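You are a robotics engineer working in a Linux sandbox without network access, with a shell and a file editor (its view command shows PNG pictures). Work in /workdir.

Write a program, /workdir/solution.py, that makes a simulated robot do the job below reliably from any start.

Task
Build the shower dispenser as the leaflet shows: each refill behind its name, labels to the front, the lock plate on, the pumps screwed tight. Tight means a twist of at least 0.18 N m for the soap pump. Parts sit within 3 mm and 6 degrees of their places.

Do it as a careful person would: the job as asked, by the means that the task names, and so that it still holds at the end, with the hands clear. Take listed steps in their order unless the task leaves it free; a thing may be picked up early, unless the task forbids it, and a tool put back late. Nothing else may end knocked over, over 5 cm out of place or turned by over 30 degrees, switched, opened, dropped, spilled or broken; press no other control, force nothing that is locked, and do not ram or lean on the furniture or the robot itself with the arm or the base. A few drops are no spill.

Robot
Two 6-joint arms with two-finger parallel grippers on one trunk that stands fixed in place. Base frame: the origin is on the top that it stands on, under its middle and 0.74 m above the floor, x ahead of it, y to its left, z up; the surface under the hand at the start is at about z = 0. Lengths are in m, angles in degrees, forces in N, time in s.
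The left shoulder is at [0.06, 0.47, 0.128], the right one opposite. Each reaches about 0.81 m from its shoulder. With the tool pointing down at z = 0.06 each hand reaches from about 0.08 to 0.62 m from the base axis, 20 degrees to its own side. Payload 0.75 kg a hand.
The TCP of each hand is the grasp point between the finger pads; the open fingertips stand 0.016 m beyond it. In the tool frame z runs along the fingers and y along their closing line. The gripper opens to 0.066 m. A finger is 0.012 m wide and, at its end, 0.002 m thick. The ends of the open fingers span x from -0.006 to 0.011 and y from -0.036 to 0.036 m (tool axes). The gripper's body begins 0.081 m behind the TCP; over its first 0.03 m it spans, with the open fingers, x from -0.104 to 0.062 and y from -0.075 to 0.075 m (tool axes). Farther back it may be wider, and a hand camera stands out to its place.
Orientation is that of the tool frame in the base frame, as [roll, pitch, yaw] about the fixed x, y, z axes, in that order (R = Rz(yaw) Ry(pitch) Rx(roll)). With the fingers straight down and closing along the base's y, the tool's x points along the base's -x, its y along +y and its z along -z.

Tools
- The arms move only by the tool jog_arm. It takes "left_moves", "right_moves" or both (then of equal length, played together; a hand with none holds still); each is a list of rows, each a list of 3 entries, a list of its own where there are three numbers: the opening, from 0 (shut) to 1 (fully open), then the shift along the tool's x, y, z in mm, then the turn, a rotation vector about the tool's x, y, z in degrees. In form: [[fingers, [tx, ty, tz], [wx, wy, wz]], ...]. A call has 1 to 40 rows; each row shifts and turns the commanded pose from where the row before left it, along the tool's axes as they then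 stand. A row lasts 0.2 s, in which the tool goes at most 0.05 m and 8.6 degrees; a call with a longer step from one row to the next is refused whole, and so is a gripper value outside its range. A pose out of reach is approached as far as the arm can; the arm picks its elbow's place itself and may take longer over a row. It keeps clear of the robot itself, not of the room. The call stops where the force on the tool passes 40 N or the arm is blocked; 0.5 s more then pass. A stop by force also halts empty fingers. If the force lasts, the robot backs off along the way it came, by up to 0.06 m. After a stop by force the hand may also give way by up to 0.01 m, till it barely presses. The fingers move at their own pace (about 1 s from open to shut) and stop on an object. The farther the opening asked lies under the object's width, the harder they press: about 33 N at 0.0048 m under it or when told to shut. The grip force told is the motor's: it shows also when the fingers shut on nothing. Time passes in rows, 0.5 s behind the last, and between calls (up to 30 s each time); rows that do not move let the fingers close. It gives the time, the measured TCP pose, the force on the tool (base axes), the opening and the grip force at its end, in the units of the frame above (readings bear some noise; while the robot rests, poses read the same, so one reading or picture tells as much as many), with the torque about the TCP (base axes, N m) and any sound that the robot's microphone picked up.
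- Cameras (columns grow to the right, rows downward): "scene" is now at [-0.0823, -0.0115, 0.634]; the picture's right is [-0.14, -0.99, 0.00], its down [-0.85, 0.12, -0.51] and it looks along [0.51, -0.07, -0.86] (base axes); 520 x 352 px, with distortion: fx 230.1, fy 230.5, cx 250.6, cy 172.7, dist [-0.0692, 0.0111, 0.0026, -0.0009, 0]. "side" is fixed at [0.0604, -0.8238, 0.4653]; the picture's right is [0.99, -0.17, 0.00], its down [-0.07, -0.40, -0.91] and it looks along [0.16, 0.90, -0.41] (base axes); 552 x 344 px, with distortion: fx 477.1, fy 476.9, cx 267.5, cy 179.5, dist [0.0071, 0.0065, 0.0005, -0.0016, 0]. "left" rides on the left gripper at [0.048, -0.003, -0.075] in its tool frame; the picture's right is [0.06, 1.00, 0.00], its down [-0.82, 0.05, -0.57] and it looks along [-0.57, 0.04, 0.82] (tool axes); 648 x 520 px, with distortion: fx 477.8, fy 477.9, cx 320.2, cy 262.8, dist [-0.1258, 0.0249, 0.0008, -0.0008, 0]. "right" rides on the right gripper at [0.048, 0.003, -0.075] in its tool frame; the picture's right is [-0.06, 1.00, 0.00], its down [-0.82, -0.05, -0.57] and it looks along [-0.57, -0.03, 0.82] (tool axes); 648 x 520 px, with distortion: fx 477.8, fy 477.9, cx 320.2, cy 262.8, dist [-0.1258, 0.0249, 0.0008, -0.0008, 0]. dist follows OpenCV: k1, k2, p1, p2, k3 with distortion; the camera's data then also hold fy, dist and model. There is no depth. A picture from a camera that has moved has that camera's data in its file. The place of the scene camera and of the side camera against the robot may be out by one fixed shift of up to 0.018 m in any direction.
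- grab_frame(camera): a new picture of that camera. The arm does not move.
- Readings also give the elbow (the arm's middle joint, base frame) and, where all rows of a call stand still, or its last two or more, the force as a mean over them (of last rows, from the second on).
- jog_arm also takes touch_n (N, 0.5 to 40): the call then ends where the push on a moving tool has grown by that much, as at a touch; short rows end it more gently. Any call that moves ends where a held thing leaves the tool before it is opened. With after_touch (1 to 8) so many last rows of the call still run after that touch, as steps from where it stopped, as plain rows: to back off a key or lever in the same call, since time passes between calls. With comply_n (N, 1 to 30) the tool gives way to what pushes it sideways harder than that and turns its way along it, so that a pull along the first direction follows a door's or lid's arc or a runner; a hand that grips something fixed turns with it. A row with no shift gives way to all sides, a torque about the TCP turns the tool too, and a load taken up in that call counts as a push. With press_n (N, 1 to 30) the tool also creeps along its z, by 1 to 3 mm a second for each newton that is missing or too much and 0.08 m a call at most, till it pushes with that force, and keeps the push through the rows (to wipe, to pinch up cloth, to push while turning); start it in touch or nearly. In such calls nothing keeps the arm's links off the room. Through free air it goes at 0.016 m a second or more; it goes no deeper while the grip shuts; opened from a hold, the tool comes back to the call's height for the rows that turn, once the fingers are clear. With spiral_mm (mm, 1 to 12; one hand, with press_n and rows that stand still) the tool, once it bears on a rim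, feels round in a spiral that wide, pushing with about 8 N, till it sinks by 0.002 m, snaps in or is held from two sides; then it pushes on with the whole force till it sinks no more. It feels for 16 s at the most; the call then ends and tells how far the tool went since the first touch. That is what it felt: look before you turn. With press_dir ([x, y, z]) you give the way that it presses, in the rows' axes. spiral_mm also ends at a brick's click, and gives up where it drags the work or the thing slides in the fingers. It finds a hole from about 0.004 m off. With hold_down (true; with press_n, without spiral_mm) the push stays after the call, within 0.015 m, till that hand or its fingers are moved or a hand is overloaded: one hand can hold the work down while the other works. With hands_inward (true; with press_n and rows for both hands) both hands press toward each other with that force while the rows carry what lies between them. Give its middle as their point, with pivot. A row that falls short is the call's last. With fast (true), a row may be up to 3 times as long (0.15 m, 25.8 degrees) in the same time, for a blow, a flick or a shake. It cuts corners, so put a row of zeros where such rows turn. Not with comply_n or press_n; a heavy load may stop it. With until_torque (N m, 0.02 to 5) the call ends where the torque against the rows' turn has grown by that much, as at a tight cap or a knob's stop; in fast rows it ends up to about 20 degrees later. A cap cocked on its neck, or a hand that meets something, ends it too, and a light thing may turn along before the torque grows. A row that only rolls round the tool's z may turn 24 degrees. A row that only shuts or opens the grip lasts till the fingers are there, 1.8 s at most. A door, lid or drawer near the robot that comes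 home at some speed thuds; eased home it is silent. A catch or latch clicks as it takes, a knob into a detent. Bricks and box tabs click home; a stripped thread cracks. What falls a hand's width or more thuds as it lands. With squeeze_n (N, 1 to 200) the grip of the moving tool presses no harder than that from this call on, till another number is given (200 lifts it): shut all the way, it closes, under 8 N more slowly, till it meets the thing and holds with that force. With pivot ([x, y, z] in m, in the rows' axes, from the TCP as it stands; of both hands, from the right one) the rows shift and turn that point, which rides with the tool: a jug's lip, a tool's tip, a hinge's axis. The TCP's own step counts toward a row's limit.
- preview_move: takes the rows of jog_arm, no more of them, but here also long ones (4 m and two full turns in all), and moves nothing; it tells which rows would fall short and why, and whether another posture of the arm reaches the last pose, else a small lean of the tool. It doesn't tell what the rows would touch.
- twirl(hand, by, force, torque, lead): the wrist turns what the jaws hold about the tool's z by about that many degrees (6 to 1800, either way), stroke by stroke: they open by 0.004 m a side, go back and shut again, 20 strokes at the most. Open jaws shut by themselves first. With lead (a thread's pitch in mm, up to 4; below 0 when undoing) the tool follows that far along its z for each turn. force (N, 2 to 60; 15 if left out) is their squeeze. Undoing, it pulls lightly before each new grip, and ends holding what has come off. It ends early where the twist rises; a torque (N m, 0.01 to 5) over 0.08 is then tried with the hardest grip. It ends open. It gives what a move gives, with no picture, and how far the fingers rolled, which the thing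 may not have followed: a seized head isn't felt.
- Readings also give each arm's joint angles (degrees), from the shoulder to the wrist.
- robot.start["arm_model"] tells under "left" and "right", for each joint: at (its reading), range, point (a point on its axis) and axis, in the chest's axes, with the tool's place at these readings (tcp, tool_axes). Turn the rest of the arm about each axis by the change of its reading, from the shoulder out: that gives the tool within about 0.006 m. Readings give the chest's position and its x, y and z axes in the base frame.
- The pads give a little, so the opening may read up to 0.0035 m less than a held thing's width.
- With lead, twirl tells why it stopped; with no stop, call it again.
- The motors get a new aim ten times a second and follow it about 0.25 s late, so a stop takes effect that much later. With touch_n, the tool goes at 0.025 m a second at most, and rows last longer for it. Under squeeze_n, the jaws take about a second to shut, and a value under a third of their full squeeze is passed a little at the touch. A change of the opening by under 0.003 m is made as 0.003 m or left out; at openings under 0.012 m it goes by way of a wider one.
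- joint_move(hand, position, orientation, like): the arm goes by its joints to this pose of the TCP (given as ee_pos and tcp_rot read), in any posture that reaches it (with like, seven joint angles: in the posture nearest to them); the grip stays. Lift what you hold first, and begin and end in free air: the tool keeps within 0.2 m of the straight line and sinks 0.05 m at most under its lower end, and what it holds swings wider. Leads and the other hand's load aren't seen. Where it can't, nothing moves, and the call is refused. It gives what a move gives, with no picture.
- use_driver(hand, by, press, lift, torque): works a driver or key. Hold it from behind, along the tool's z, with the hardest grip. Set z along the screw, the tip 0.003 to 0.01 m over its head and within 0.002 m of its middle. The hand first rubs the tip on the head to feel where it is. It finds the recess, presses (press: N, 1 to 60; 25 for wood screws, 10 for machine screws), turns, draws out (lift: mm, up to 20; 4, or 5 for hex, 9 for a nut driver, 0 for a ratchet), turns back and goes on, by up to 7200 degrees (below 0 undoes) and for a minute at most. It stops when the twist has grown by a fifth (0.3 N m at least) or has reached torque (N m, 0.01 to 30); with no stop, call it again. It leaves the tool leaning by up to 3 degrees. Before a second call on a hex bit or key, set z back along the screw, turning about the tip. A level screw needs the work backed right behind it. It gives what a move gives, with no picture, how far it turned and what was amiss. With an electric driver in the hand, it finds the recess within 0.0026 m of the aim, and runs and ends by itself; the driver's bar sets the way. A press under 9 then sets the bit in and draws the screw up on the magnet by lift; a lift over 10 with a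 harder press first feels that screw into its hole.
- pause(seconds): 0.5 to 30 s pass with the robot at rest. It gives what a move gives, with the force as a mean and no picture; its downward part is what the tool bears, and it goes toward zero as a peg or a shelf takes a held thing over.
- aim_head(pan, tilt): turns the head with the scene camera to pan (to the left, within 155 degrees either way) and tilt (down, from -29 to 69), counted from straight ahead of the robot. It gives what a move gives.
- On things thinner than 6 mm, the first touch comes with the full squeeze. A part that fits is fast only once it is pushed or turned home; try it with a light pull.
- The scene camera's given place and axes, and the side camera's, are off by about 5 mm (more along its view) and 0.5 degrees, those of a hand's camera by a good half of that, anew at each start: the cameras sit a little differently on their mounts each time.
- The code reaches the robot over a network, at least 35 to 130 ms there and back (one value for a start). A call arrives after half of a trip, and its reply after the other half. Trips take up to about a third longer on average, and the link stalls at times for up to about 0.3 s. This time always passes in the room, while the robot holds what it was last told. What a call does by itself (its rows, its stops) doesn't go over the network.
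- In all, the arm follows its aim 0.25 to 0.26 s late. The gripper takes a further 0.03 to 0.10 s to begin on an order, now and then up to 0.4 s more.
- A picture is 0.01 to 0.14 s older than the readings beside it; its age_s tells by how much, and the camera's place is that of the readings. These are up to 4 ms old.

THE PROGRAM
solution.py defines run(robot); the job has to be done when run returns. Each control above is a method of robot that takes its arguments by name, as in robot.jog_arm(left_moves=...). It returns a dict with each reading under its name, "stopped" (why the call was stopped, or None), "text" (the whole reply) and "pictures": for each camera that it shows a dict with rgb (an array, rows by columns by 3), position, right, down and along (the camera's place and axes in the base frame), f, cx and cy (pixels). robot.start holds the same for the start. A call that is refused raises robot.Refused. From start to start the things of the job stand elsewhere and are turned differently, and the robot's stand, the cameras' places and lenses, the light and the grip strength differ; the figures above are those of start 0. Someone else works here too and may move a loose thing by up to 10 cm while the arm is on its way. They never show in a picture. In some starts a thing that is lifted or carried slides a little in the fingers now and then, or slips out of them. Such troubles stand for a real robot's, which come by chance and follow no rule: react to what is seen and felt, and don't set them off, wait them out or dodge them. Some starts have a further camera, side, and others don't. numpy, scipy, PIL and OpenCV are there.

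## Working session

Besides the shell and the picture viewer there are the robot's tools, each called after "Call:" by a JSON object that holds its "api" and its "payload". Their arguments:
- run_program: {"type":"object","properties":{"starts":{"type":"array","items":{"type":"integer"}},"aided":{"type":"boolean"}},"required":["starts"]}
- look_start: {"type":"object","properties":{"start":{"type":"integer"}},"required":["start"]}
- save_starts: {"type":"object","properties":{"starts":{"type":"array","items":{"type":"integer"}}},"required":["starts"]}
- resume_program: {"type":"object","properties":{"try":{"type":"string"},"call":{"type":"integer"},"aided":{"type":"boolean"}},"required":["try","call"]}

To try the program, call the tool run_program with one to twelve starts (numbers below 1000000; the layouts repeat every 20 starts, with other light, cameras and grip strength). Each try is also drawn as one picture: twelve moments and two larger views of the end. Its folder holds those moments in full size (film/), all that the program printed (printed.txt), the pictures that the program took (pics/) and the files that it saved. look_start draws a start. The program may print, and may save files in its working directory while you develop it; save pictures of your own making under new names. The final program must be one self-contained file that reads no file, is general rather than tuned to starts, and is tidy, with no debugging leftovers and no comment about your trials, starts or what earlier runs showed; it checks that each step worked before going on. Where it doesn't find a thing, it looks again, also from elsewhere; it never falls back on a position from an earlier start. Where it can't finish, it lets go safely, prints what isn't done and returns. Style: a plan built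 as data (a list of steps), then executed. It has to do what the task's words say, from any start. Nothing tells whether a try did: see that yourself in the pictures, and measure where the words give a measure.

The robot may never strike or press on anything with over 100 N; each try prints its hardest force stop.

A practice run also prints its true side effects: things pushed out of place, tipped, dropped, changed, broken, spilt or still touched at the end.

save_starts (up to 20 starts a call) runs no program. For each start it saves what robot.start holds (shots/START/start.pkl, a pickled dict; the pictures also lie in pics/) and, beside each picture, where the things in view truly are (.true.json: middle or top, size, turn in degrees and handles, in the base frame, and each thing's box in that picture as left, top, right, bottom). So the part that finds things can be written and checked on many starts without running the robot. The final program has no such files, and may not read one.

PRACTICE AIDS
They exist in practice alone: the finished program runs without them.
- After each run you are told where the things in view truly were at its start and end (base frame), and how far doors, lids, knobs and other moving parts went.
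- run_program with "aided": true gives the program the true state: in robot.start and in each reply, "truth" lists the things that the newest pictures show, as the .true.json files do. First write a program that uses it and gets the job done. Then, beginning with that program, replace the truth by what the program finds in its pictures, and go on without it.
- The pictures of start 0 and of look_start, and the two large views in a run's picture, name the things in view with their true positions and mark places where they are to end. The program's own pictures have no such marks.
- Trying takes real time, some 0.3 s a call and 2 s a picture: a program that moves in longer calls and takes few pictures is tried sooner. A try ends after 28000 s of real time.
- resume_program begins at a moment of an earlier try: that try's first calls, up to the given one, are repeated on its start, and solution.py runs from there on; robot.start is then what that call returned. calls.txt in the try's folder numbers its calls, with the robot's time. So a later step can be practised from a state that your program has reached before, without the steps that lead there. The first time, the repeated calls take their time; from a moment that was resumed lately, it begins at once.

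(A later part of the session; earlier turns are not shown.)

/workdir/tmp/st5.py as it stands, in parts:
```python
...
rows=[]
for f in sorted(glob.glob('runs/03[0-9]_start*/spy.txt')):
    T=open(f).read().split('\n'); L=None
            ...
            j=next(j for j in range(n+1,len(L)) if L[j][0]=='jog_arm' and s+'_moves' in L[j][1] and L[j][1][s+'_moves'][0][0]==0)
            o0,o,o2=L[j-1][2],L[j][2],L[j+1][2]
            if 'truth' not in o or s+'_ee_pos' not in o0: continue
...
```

Call:
{"api": "run_program", "payload": {"starts": [247,248,250,254,257,253,256,246,238,239,240,241], "aided": true}}

```text
start 247: the program ran to its end; ended at 924 s after 552 calls; force stops 0; side effects: none; picture: runs/035_start247/film.png
truly, at the start (base frame, m): dispenser holder middle [0.363, 0.008, 0.07], turned 103.0 degrees; shampoo refill middle [0.468, 0.231, 0.06], turned 163.0 degrees; conditioner refill middle [0.355, 0.342, 0.06], turned -75.0 degrees; body wash refill middle [0.236, 0.242, 0.06], turned -117.0 degrees; lock plate middle [0.23, -0.005, 0.019], turned -85.0 degrees; soap pump middle [0.299, -0.301, 0.07], turned 0.0 degrees; soap pump middle [0.363, -0.301, 0.07], turned 0.0 degrees; soap pump middle [0.43, -0.302, 0.07], turned 0.0 degrees; pump stand middle [0.364, -0.293, 0.037], turned -90.0 degrees; plate rest middle [0.23, -0.005, 0.008], turned -85.0 degrees; leaflet middle [0.625, -0.045, 0.133], turned -88.0 degrees
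truly, at the end (base frame, m): dispenser holder middle [0.363, 0.008, 0.07], turned 103.0 degrees; shampoo refill middle [0.381, -0.07, 0.074], turned 101.0 degrees; conditioner refill middle [0.363, 0.008, 0.074], turned 102.0 degrees; body wash refill middle [0.345, 0.086, 0.074], turned 102.0 degrees; lock plate middle [0.364, 0.007, 0.117], turned -77.0 degrees; soap pump middle [0.352, 0.087, 0.104], turned 103.0 degrees; soap pump middle [0.369, 0.009, 0.104], turned 104.0 degrees; soap pump middle [0.388, -0.069, 0.104], turned 103.0 degrees; pump stand middle [0.363, -0.295, 0.037], turned -90.0 degrees
The dispenser is built. END calls 553 cpu 168

start 248: the program ran to its end; ended at 1075 s after 625 calls; force stops 0; side effects: none; picture: runs/035_start248/film.png
truly, at the start (base frame, m): dispenser holder middle [0.374, 0.03, 0.07], turned -95.0 degrees; shampoo refill middle [0.382, 0.249, 0.06], turned -89.0 degrees; conditioner refill middle [0.386, 0.406, 0.06], turned -32.0 degrees; body wash refill middle [0.296, 0.297, 0.06], turned 154.0 degrees; lock plate middle [0.215, 0.103, 0.019], turned -76.0 degrees; soap pump middle [0.323, -0.236, 0.07], turned -3.0 degrees; soap pump middle [0.387, -0.239, 0.07], turned -3.0 degrees; soap pump middle [0.453, -0.243, 0.07], turned -3.0 degrees; plate rest middle [0.215, 0.103, 0.008], turned -76.0 degrees; pump stand middle [0.388, -0.231, 0.037], turned -93.0 degrees; leaflet middle [0.599, 0.159, 0.133], turned -80.0 degrees
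truly, at the end (base frame, m): dispenser holder middle [0.374, 0.03, 0.07], turned -95.0 degrees; shampoo refill middle [0.38, 0.109, 0.074], turned -96.0 degrees; conditioner refill middle [0.374, 0.03, 0.074], turned -97.0 degrees; body wash refill middle [0.367, -0.05, 0.074], turned -96.0 degrees; lock plate middle [0.374, 0.03, 0.117], turned 85.0 degrees; soap pump middle [0.374, 0.112, 0.104], turned -110.0 degrees; soap pump middle [0.36, -0.049, 0.104], turned -95.0 degrees; soap pump middle [0.367, 0.032, 0.104], turned -111.0 degrees; pump stand middle [0.387, -0.232, 0.037], turned -93.0 degrees; leaflet middle [0.599, 0.159, 0.133], turned -80.0 degrees; plate rest middle [0.215, 0.103, 0.008], turned -76.0 degrees
The dispenser is built. END calls 626 cpu 193

start 250: the program ran to its end; ended at 943 s after 541 calls; force stops 0; side effects: none; picture: runs/035_start250/film.png
truly, at the start (base frame, m): dispenser holder middle [0.327, -0.021, 0.07], turned -109.0 degrees; shampoo refill middle [0.368, 0.225, 0.06], turned -108.0 degrees; conditioner refill middle [0.233, 0.294, 0.06], turned 41.0 degrees; body wash refill middle [0.287, 0.192, 0.06], turned -88.0 degrees; lock plate middle [0.158, -0.001, 0.019], turned -84.0 degrees; soap pump middle [0.267, -0.307, 0.07], turned 27.0 degrees; soap pump middle [0.324, -0.278, 0.07], turned 27.0 degrees; soap pump middle [0.383, -0.248, 0.07], turned 27.0 degrees; pump stand middle [0.321, -0.27, 0.037], turned -63.0 degrees; plate rest middle [0.158, -0.001, 0.008], turned -84.0 degrees; leaflet middle [0.591, -0.025, 0.133], turned -83.0 degrees
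truly, at the end (base frame, m): dispenser holder middle [0.327, -0.021, 0.07], turned -109.0 degrees; shampoo refill middle [0.354, 0.054, 0.074], turned -111.0 degrees; conditioner refill middle [0.327, -0.021, 0.074], turned -111.0 degrees; body wash refill middle [0.301, -0.097, 0.074], turned -111.0 degrees; lock plate middle [0.328, -0.022, 0.117], turned 71.0 degrees; soap pump middle [0.348, 0.058, 0.104], turned -128.0 degrees; soap pump middle [0.294, -0.094, 0.104], turned -111.0 degrees; soap pump middle [0.321, -0.019, 0.104], turned -109.0 degrees; pump stand middle [0.322, -0.27, 0.037], turned -63.0 degrees
The dispenser is built. END calls 542 cpu 185

start 254: the program ran to its end; ended at 1028 s after 607 calls; force stops 0; side effects: none; picture: runs/035_start254/film.png
truly, at the start (base frame, m): dispenser holder middle [0.378, -0.083, 0.07], turned -82.0 degrees; shampoo refill middle [0.388, 0.13, 0.06], turned -101.0 degrees; conditioner refill middle [0.256, 0.245, 0.06], turned -98.0 degrees; body wash refill middle [0.297, 0.143, 0.06], turned -66.0 degrees; lock plate middle [0.195, -0.073, 0.019], turned -72.0 degrees; soap pump middle [0.296, -0.356, 0.07], turned 22.0 degrees; soap pump middle [0.356, -0.332, 0.07], turned 22.0 degrees; soap pump middle [0.417, -0.306, 0.07], turned 22.0 degrees; pump stand middle [0.353, -0.324, 0.037], turned -68.0 degrees; plate rest middle [0.195, -0.073, 0.008], turned -72.0 degrees; leaflet middle [0.618, -0.073, 0.133], turned -101.0 degrees
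truly, at the end (base frame, m): dispenser holder middle [0.378, -0.083, 0.07], turned -82.0 degrees; shampoo refill middle [0.368, -0.004, 0.074], turned -83.0 degrees; conditioner refill middle [0.378, -0.083, 0.074], turned -84.0 degrees; body wash refill middle [0.389, -0.163, 0.074], turned -84.0 degrees; lock plate middle [0.378, -0.084, 0.117], turned 98.0 degrees; soap pump middle [0.372, -0.082, 0.104], turned -99.0 degrees; soap pump middle [0.383, -0.164, 0.104], turned -83.0 degrees; soap pump middle [0.361, -0.005, 0.104], turned -81.0 degrees; pump stand middle [0.352, -0.325, 0.037], turned -68.0 degrees; plate rest middle [0.195, -0.073, 0.008], turned -72.0 degrees
The dispenser is built. END calls 608 cpu 191

start 257: the program ran to its end; ended at 939 s after 584 calls; force stops 0; side effects: none; picture: runs/035_start257/film.png
truly, at the start (base frame, m): dispenser holder middle [0.299, -0.07, 0.07], turned 92.0 degrees; shampoo refill middle [0.412, 0.08, 0.06], turned -82.0 degrees; conditioner refill middle [0.438, 0.279, 0.06], turned 4.0 degrees; body wash refill middle [0.227, 0.145, 0.06], turned 127.0 degrees; lock plate middle [0.168, -0.086, 0.019], turned -100.0 degrees; soap pump middle [0.187, -0.344, 0.07], turned -18.0 degrees; soap pump middle [0.248, -0.364, 0.07], turned -18.0 degrees; soap pump middle [0.311, -0.384, 0.07], turned -18.0 degrees; pump stand middle [0.251, -0.356, 0.037], turned -108.0 degrees; leaflet middle [0.544, -0.192, 0.133], turned -82.0 degrees; plate rest middle [0.168, -0.086, 0.008], turned -100.0 degrees
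truly, at the end (base frame, m): dispenser holder middle [0.299, -0.07, 0.07], turned 92.0 degrees; shampoo refill middle [0.302, -0.15, 0.074], turned 90.0 degrees; conditioner refill middle [0.299, -0.07, 0.074], turned 90.0 degrees; body wash refill middle [0.296, 0.01, 0.074], turned 90.0 degrees; lock plate middle [0.299, -0.069, 0.117], turned -88.0 degrees; soap pump middle [0.303, 0.008, 0.104], turned 74.0 degrees; soap pump middle [0.309, -0.152, 0.104], turned 74.0 degrees; soap pump middle [0.306, -0.069, 0.104], turned 92.0 degrees; pump stand middle [0.25, -0.358, 0.037], turned -108.0 degrees; leaflet middle [0.544, -0.192, 0.133], turned -82.0 degrees; plate rest middle [0.168, -0.085, 0.008], turned -100.0 degrees
The dispenser is built. END calls 585 cpu 177

start 253: the program ran to its end; ended at 1321 s after 746 calls; force stops 1, the hardest at 40 N; side effects: none; picture: runs/035_start253/film.png
truly, at the start (base frame, m): dispenser holder middle [0.404, -0.056, 0.07], turned 82.0 degrees; shampoo refill middle [0.462, 0.152, 0.06], turned -147.0 degrees; conditioner refill middle [0.374, 0.221, 0.06], turned -8.0 degrees; body wash refill middle [0.239, 0.174, 0.06], turned -70.0 degrees; lock plate middle [0.221, -0.03, 0.019], turned -90.0 degrees; soap pump middle [0.201, -0.28, 0.07], turned -37.0 degrees; soap pump middle [0.252, -0.319, 0.07], turned -37.0 degrees; soap pump middle [0.305, -0.358, 0.07], turned -37.0 degrees; pump stand middle [0.258, -0.313, 0.037], turned -127.0 degrees; plate rest middle [0.221, -0.03, 0.008], turned -90.0 degrees; leaflet middle [0.612, 0.061, 0.133], turned -89.0 degrees
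truly, at the end (base frame, m): dispenser holder middle [0.404, -0.056, 0.07], turned 82.0 degrees; shampoo refill middle [0.393, -0.135, 0.074], turned 81.0 degrees; conditioner refill middle [0.404, -0.055, 0.074], turned 80.0 degrees; body wash refill middle [0.415, 0.024, 0.074], turned 81.0 degrees; lock plate middle [0.404, -0.056, 0.117], turned 82.0 degrees; soap pump middle [0.421, 0.023, 0.104], turned 84.0 degrees; soap pump middle [0.399, -0.138, 0.104], turned 66.0 degrees; soap pump middle [0.41, -0.056, 0.104], turned 81.0 degrees; pump stand middle [0.256, -0.315, 0.037], turned -127.0 degrees
The dispenser is built. END calls 747 cpu 308

start 256: the program ran to its end; ended at 859 s after 500 calls; force stops 0; side effects: none; picture: runs/035_start256/film.png
truly, at the start (base frame, m): dispenser holder middle [0.308, -0.041, 0.07], turned 94.0 degrees; shampoo refill middle [0.354, 0.152, 0.06], turned 0.0 degrees; conditioner refill middle [0.243, 0.344, 0.06], turned 26.0 degrees; body wash refill middle [0.266, 0.195, 0.06], turned -72.0 degrees; lock plate middle [0.17, -0.054, 0.019], turned -103.0 degrees; soap pump middle [0.135, -0.32, 0.07], turned 15.0 degrees; soap pump middle [0.197, -0.304, 0.07], turned 15.0 degrees; soap pump middle [0.261, -0.287, 0.07], turned 15.0 degrees; pump stand middle [0.196, -0.296, 0.037], turned -75.0 degrees; plate rest middle [0.17, -0.054, 0.008], turned -103.0 degrees; leaflet middle [0.578, -0.009, 0.133], turned -87.0 degrees
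truly, at the end (base frame, m): dispenser holder middle [0.308, -0.041, 0.07], turned 94.0 degrees; shampoo refill middle [0.313, -0.121, 0.074], turned 92.0 degrees; conditioner refill middle [0.307, -0.041, 0.074], turned 93.0 degrees; body wash refill middle [0.303, 0.039, 0.074], turned 92.0 degrees; lock plate middle [0.308, -0.041, 0.117], turned -86.0 degrees; soap pump middle [0.319, -0.121, 0.104], turned 92.0 degrees; soap pump middle [0.314, -0.043, 0.104], turned 76.0 degrees; soap pump middle [0.309, 0.039, 0.104], turned 94.0 degrees; pump stand middle [0.195, -0.297, 0.037], turned -75.0 degrees
The dispenser is built. END calls 501 cpu 173

start 246: the program ran to its end; ended at 921 s after 534 calls; force stops 0; side effects: none; picture: runs/035_start246/film.png
truly, at the start (base frame, m): dispenser holder middle [0.351, -0.079, 0.07], turned -96.0 degrees; shampoo refill middle [0.407, 0.166, 0.06], turned 2.0 degrees; conditioner refill middle [0.371, 0.271, 0.06], turned -75.0 degrees; body wash refill middle [0.27, 0.185, 0.06], turned -120.0 degrees; lock plate middle [0.234, -0.015, 0.019], turned -83.0 degrees; soap pump middle [0.281, -0.345, 0.07], turned 5.0 degrees; soap pump middle [0.345, -0.339, 0.07], turned 5.0 degrees; soap pump middle [0.411, -0.333, 0.07], turned 5.0 degrees; plate rest middle [0.234, -0.015, 0.008], turned -83.0 degrees; pump stand middle [0.345, -0.331, 0.037], turned -85.0 degrees; leaflet middle [0.622, -0.108, 0.133], turned -94.0 degrees
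truly, at the end (base frame, m): dispenser holder middle [0.351, -0.079, 0.07], turned -96.0 degrees; shampoo refill middle [0.359, 0.001, 0.074], turned -97.0 degrees; conditioner refill middle [0.351, -0.079, 0.074], turned -98.0 degrees; body wash refill middle [0.342, -0.158, 0.074], turned -98.0 degrees; lock plate middle [0.351, -0.079, 0.117], turned -96.0 degrees; soap pump middle [0.344, -0.078, 0.104], turned -96.0 degrees; soap pump middle [0.352, 0.001, 0.104], turned -95.0 degrees; soap pump middle [0.336, -0.156, 0.104], turned -109.0 degrees; pump stand middle [0.344, -0.332, 0.037], turned -85.0 degrees; leaflet middle [0.622, -0.108, 0.133], turned -94.0 degrees
The dispenser is built. END calls 535 cpu 173

start 238: the program ran to its end; ended at 941 s after 532 calls; force stops 0; side effects: none; picture: runs/035_start238/film.png
truly, at the start (base frame, m): dispenser holder middle [0.328, -0.028, 0.07], turned -68.0 degrees; shampoo refill middle [0.387, 0.24, 0.06], turned 124.0 degrees; conditioner refill middle [0.213, 0.327, 0.06], turned -110.0 degrees; body wash refill middle [0.185, 0.188, 0.06], turned -15.0 degrees; lock plate middle [0.156, -0.048, 0.019], turned -73.0 degrees; soap pump middle [0.23, -0.312, 0.07], turned 18.0 degrees; soap pump middle [0.291, -0.293, 0.07], turned 18.0 degrees; soap pump middle [0.354, -0.273, 0.07], turned 18.0 degrees; pump stand middle [0.29, -0.285, 0.037], turned -72.0 degrees; leaflet middle [0.569, 0.042, 0.133], turned -93.0 degrees; plate rest middle [0.156, -0.048, 0.008], turned -73.0 degrees
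truly, at the end (base frame, m): dispenser holder middle [0.328, -0.028, 0.07], turned -68.0 degrees; shampoo refill middle [0.298, 0.046, 0.074], turned -69.0 degrees; conditioner refill middle [0.328, -0.027, 0.074], turned -69.0 degrees; body wash refill middle [0.358, -0.102, 0.074], turned -70.0 degrees; lock plate middle [0.328, -0.028, 0.117], turned -68.0 degrees; soap pump middle [0.352, -0.104, 0.104], turned -68.0 degrees; soap pump middle [0.322, -0.03, 0.104], turned -68.0 degrees; soap pump middle [0.291, 0.044, 0.104], turned -67.0 degrees; pump stand middle [0.289, -0.286, 0.037], turned -72.0 degrees
The dispenser is built. END calls 533 cpu 170

start 239: the program ran to its end; ended at 1078 s after 640 calls; force stops 0; side effects: none; picture: runs/035_start239/film.png
truly, at the start (base frame, m): dispenser holder middle [0.376, -0.005, 0.07], turned 89.0 degrees; shampoo refill middle [0.368, 0.204, 0.06], turned 169.0 degrees; conditioner refill middle [0.32, 0.368, 0.06], turned -126.0 degrees; body wash refill middle [0.187, 0.263, 0.06], turned -72.0 degrees; lock plate middle [0.264, 0.005, 0.019], turned -83.0 degrees; soap pump middle [0.269, -0.262, 0.07], turned 10.0 degrees; soap pump middle [0.333, -0.25, 0.07], turned 10.0 degrees; soap pump middle [0.398, -0.239, 0.07], turned 10.0 degrees; plate rest middle [0.264, 0.005, 0.008], turned -83.0 degrees; pump stand middle [0.332, -0.242, 0.037], turned -80.0 degrees; leaflet middle [0.608, 0.002, 0.133], turned -91.0 degrees
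truly, at the end (base frame, m): dispenser holder middle [0.376, -0.005, 0.07], turned 90.0 degrees; shampoo refill middle [0.376, -0.085, 0.074], turned 88.0 degrees; conditioner refill middle [0.376, -0.004, 0.074], turned 88.0 degrees; body wash refill middle [0.377, 0.075, 0.074], turned 88.0 degrees; lock plate middle [0.377, -0.005, 0.117], turned -90.0 degrees; soap pump middle [0.384, 0.075, 0.104], turned 90.0 degrees; soap pump middle [0.383, -0.004, 0.104], turned 90.0 degrees; soap pump middle [0.382, -0.084, 0.104], turned 95.0 degrees; pump stand middle [0.332, -0.244, 0.037], turned -80.0 degrees
The dispenser is built. END calls 641 cpu 190

start 240: the program ran to its end; ended at 904 s after 547 calls; force stops 0; side effects: none; picture: runs/035_start240/film.png
truly, at the start (base frame, m): dispenser holder middle [0.342, -0.083, 0.07], turned 81.0 degrees; shampoo refill middle [0.343, 0.152, 0.06], turned 67.0 degrees; conditioner refill middle [0.23, 0.263, 0.06], turned 62.0 degrees; body wash refill middle [0.16, 0.169, 0.06], turned -78.0 degrees; lock plate middle [0.171, -0.106, 0.019], turned -107.0 degrees; soap pump middle [0.144, -0.336, 0.07], turned -9.0 degrees; soap pump middle [0.207, -0.346, 0.07], turned -9.0 degrees; soap pump middle [0.273, -0.356, 0.07], turned -9.0 degrees; pump stand middle [0.209, -0.338, 0.037], turned -99.0 degrees; leaflet middle [0.539, -0.061, 0.133], turned -87.0 degrees; plate rest middle [0.171, -0.106, 0.008], turned -107.0 degrees
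truly, at the end (base frame, m): dispenser holder middle [0.342, -0.083, 0.07], turned 81.0 degrees; shampoo refill middle [0.33, -0.162, 0.074], turned 79.0 degrees; conditioner refill middle [0.342, -0.083, 0.074], turned 79.0 degrees; body wash refill middle [0.354, -0.004, 0.074], turned 80.0 degrees; lock plate middle [0.342, -0.083, 0.117], turned -99.0 degrees; soap pump middle [0.336, -0.163, 0.104], turned 81.0 degrees; soap pump middle [0.349, -0.084, 0.104], turned 80.0 degrees; soap pump middle [0.361, -0.005, 0.104], turned 79.0 degrees; pump stand middle [0.209, -0.339, 0.037], turned -99.0 degrees; plate rest middle [0.171, -0.106, 0.008], turned -107.0 degrees; leaflet middle [0.539, -0.061, 0.133], turned -87.0 degrees
The dispenser is built. END calls 548 cpu 163

start 241: the program ran to its end; ended at 1082 s after 678 calls; force stops 0; side effects: none; picture: runs/035_start241/film.png
truly, at the start (base frame, m): dispenser holder middle [0.397, -0.069, 0.07], turned 105.0 degrees; shampoo refill middle [0.389, 0.162, 0.06], turned -103.0 degrees; conditioner refill middle [0.324, 0.255, 0.06], turned -127.0 degrees; body wash refill middle [0.208, 0.122, 0.06], turned -76.0 degrees; lock plate middle [0.24, -0.097, 0.019], turned -82.0 degrees; soap pump middle [0.172, -0.327, 0.07], turned -11.0 degrees; soap pump middle [0.235, -0.339, 0.07], turned -11.0 degrees; soap pump middle [0.3, -0.351, 0.07], turned -11.0 degrees; pump stand middle [0.237, -0.331, 0.037], turned -101.0 degrees; plate rest middle [0.24, -0.097, 0.008], turned -82.0 degrees; leaflet middle [0.638, 0.036, 0.133], turned -95.0 degrees
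truly, at the end (base frame, m): dispenser holder middle [0.397, -0.069, 0.07], turned 105.0 degrees; shampoo refill middle [0.418, -0.146, 0.074], turned 103.0 degrees; conditioner refill middle [0.397, -0.069, 0.074], turned 104.0 degrees; body wash refill middle [0.376, 0.008, 0.074], turned 103.0 degrees; lock plate middle [0.397, -0.069, 0.117], turned 105.0 degrees; soap pump middle [0.424, -0.145, 0.104], turned 106.0 degrees; soap pump middle [0.404, -0.067, 0.104], turned 106.0 degrees; soap pump middle [0.383, 0.01, 0.104], turned 107.0 degrees; pump stand middle [0.235, -0.334, 0.037], turned -101.0 degrees; plate rest middle [0.239, -0.097, 0.008], turned -82.0 degrees
The dispenser is built. END calls 679 cpu 202
```

```bash
cd /workdir; grep -v "  see " runs/035_start253/spy.txt | cut -c1-170 | grep -n -B12 -A25 "force" | head -120; sed -i "s/runs\/03\[0-9\]_start/runs\/035_start/; s/o0,o,o2=L\[j-1\]\[2\],L\[j\]\[2\],L\[j+1\]\[2\]/o0,o,o2=L[j-1][2],L[j][2],L[j+1][2]/" tmp/st5.py; python tmp/st5.py 2>&1 | grep -v Warn | cut -c1-60 | head -30
```

```text
90-#338 t=647 cpu=235 STEP set a pump on the body wash
91-#338  pick pump right tilt 30
92-#350   picked 0.0299 in hand [-1.68  0.85 -1.13  0.14  0.82 -0.44]
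93-#350  set_down pump on body wash [415.55  22.88  51.9 ]
94-#355   vague 1.71
95-#361   lower from [-0.58 -1.02 93.61  0.26  0.15  0.15]
96-#374   lowered [ 1.98 -2.26  1.37 -0.79 -0.82  0.35] [-0.4, 2.4, 7.7]
97-#375 SLID pump [ 0.12 -0.2   0.77] 6
98-#378   set [ 0.96 -0.37  1.18 -0.37 -0.66  1.18]
99-#378 t=708 cpu=245 STEP screw the body wash pump tight
100-#398   stroke ['left'] now 143 guess 142 z 37.7 tight False []
101-#414   stroke ['left'] now 308 guess 308 z 36.2 tight False []
102:  # 422 jog_arm STOP stopped in row 2 (left hand): the force on the tool passed its limit at 40 N (the readings are from after the stop); the commanded pose is now the me
103:screw the body wash pump tight: stopped in row 2 (left hand): the force on the tool passed its limit at 40 N (the readings are from after the stop); the commanded pose is
104-#443   stroke ['left'] now 471 guess 473 z 34.8 tight False []
105-#453   stroke ['left'] now 523 guess 523 z 35.0 tight False []
106-#468   stroke ['left'] now 665 guess 666 z 33.6 tight False []
107-#484   stroke ['left'] now 700 guess 700 z 32.8 tight False []
108-#512   stroke ['left'] now 728 guess 728 z 33.5 tight True [0.16, 0.2, 0.2, 0.19, 0.18, 0.19, 0.18, 0.15, 0.19, 0.17, 0.31, 0.46, 0.48]
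109-#512 t=933 cpu=264 STEP set a pump on the conditioner
110-#512  pick pump right tilt 20
111-#525   picked 0.0299 in hand [-1.06  1.21  1.27  0.55  0.72  0.02]
112-#525  set_down pump on conditioner [404.83 -55.66  51.51]
113-#530   vague 1.21
114-#533   lower from [-0.12 -0.96 96.04 -0.18  0.03 -0.64]
115-#547   lowered [ 1.29 -0.2   0.68 -0.8  -0.48  0.47] [-2.5, -1.2, 6.8]
116-#551   set [-0.38  0.51  1.53  0.41  0.72  0.08]
117-#551 t=995 cpu=274 STEP screw the conditioner pump tight
118-#567   stroke ['right'] now 322 guess 322 z 36.4 tight False []
119-#582   stroke ['right'] now 642 guess 645 z 34.0 tight False []
120-#594   stroke ['right'] now 701 guess 700 z 33.2 tight False []
121-#616   stroke ['right'] now 729 guess 728 z 32.5 tight True [0.1, 0.12, 0.11, 0.15, 0.16, 0.1, 0.11, 0.08, 0.22, 0.24, 0.37, 0.55]
122-#616 t=1113 cpu=284 STEP set a pump on the shampoo
123-#616  pick pump right tilt 0
124-#629 SLID pump [-0.12 -0.47  3.81] 0
125-#629   picked 0.03 in hand [ 0.38 -0.21 -3.04 -0.22 -0.17 -0.4 ]
126-#629  set_down pump on shampoo [ 394.46 -134.57   50.89]
127-#634   vague 0.63
128-#637   lower from [-0.35 -1.77 94.53  0.06 -0.14  0.27]
  print('%-6s'%k,' '.join('%7.2f+-%.2f'%(v[m].mean(),v[m].st
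  ret = ret.dtype.type(ret / rcount)
  ret = _var(a, axis=axis, dtype=dtype, out=out, ddof=ddof,
  arrmean = um.true_divide(arrmean, div, out=arrmean,
  ret = ret.dtype.type(ret / rcount)
36
late     -0.14+-0.19   17.00+-0.31     nan+-nan
tilt      0.11+-0.06    0.00+-0.00     nan+-nan
z0      110.00+-0.00  110.00+-0.00     nan+-nan
z       110.00+-0.00  110.25+-0.23     nan+-nan
dyaw      0.04+-0.04    0.00+-0.00     nan+-nan
syaw      0.04+-0.04    0.00+-0.00     nan+-nan
open     29.82+-0.03   29.70+-0.04     nan+-nan
Fxy       4.98+-1.09    3.32+-0.41     nan+-nan
Fz        2.05+-0.58    0.20+-0.74     nan+-nan
dxy       0.71+-0.08    0.53+-0.08     nan+-nan
dz       -0.53+-0.12    0.24+-0.40     nan+-nan
lean      4.82+-1.22    2.89+-0.46     nan+-nan
grip     28.06+-1.09   29.36+-1.82     nan+-nan
tilt2     0.11+-0.06    0.25+-0.15     nan+-nan
Fz2       8.59+-0.61    5.86+-1.09     nan+-nan
sink     -2.31+-0.09   -2.11+-0.29     nan+-nan
left      0.29+-0.09    0.38+-0.17     nan+-nan
28 8 0
```

```bash
cd /workdir && ls runs | tail -15 && cat dev/build.py && wc -l src/*.py
```

```text
034_start236
034_start237
034_start245
035_start238
035_start239
035_start240
035_start241
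035_start246
035_start247
035_start248
035_start250
035_start253
035_start254
035_start256
035_start257
import sys,glob
def source(extra=()):
    return ''.join(open(f).read() for f in sorted(glob.glob('/workdir/src/[a-z]_*.py'))).rstrip()+'\n'+''.join('\n\n'+open(f).read() for f in extra)
if __name__=='__main__':
    open('/workdir/dev/lib.py','w').write(source())
    if len(sys.argv)>1: open('/workdir/solution.py','w').write(source([f'/workdir/dev/{n}.py' for n in sys.argv[1:] if n!='final']))
   168 src/a_base.py
   295 src/b_shapes.py
   272 src/c_vision.py
   212 src/d_world.py
   182 src/e_room.py
   262 src/f_plan.py
   173 src/g_arm.py
   307 src/h_eyes.py
   284 src/i_hands.py
   197 src/j_job.py
  2352 total
```

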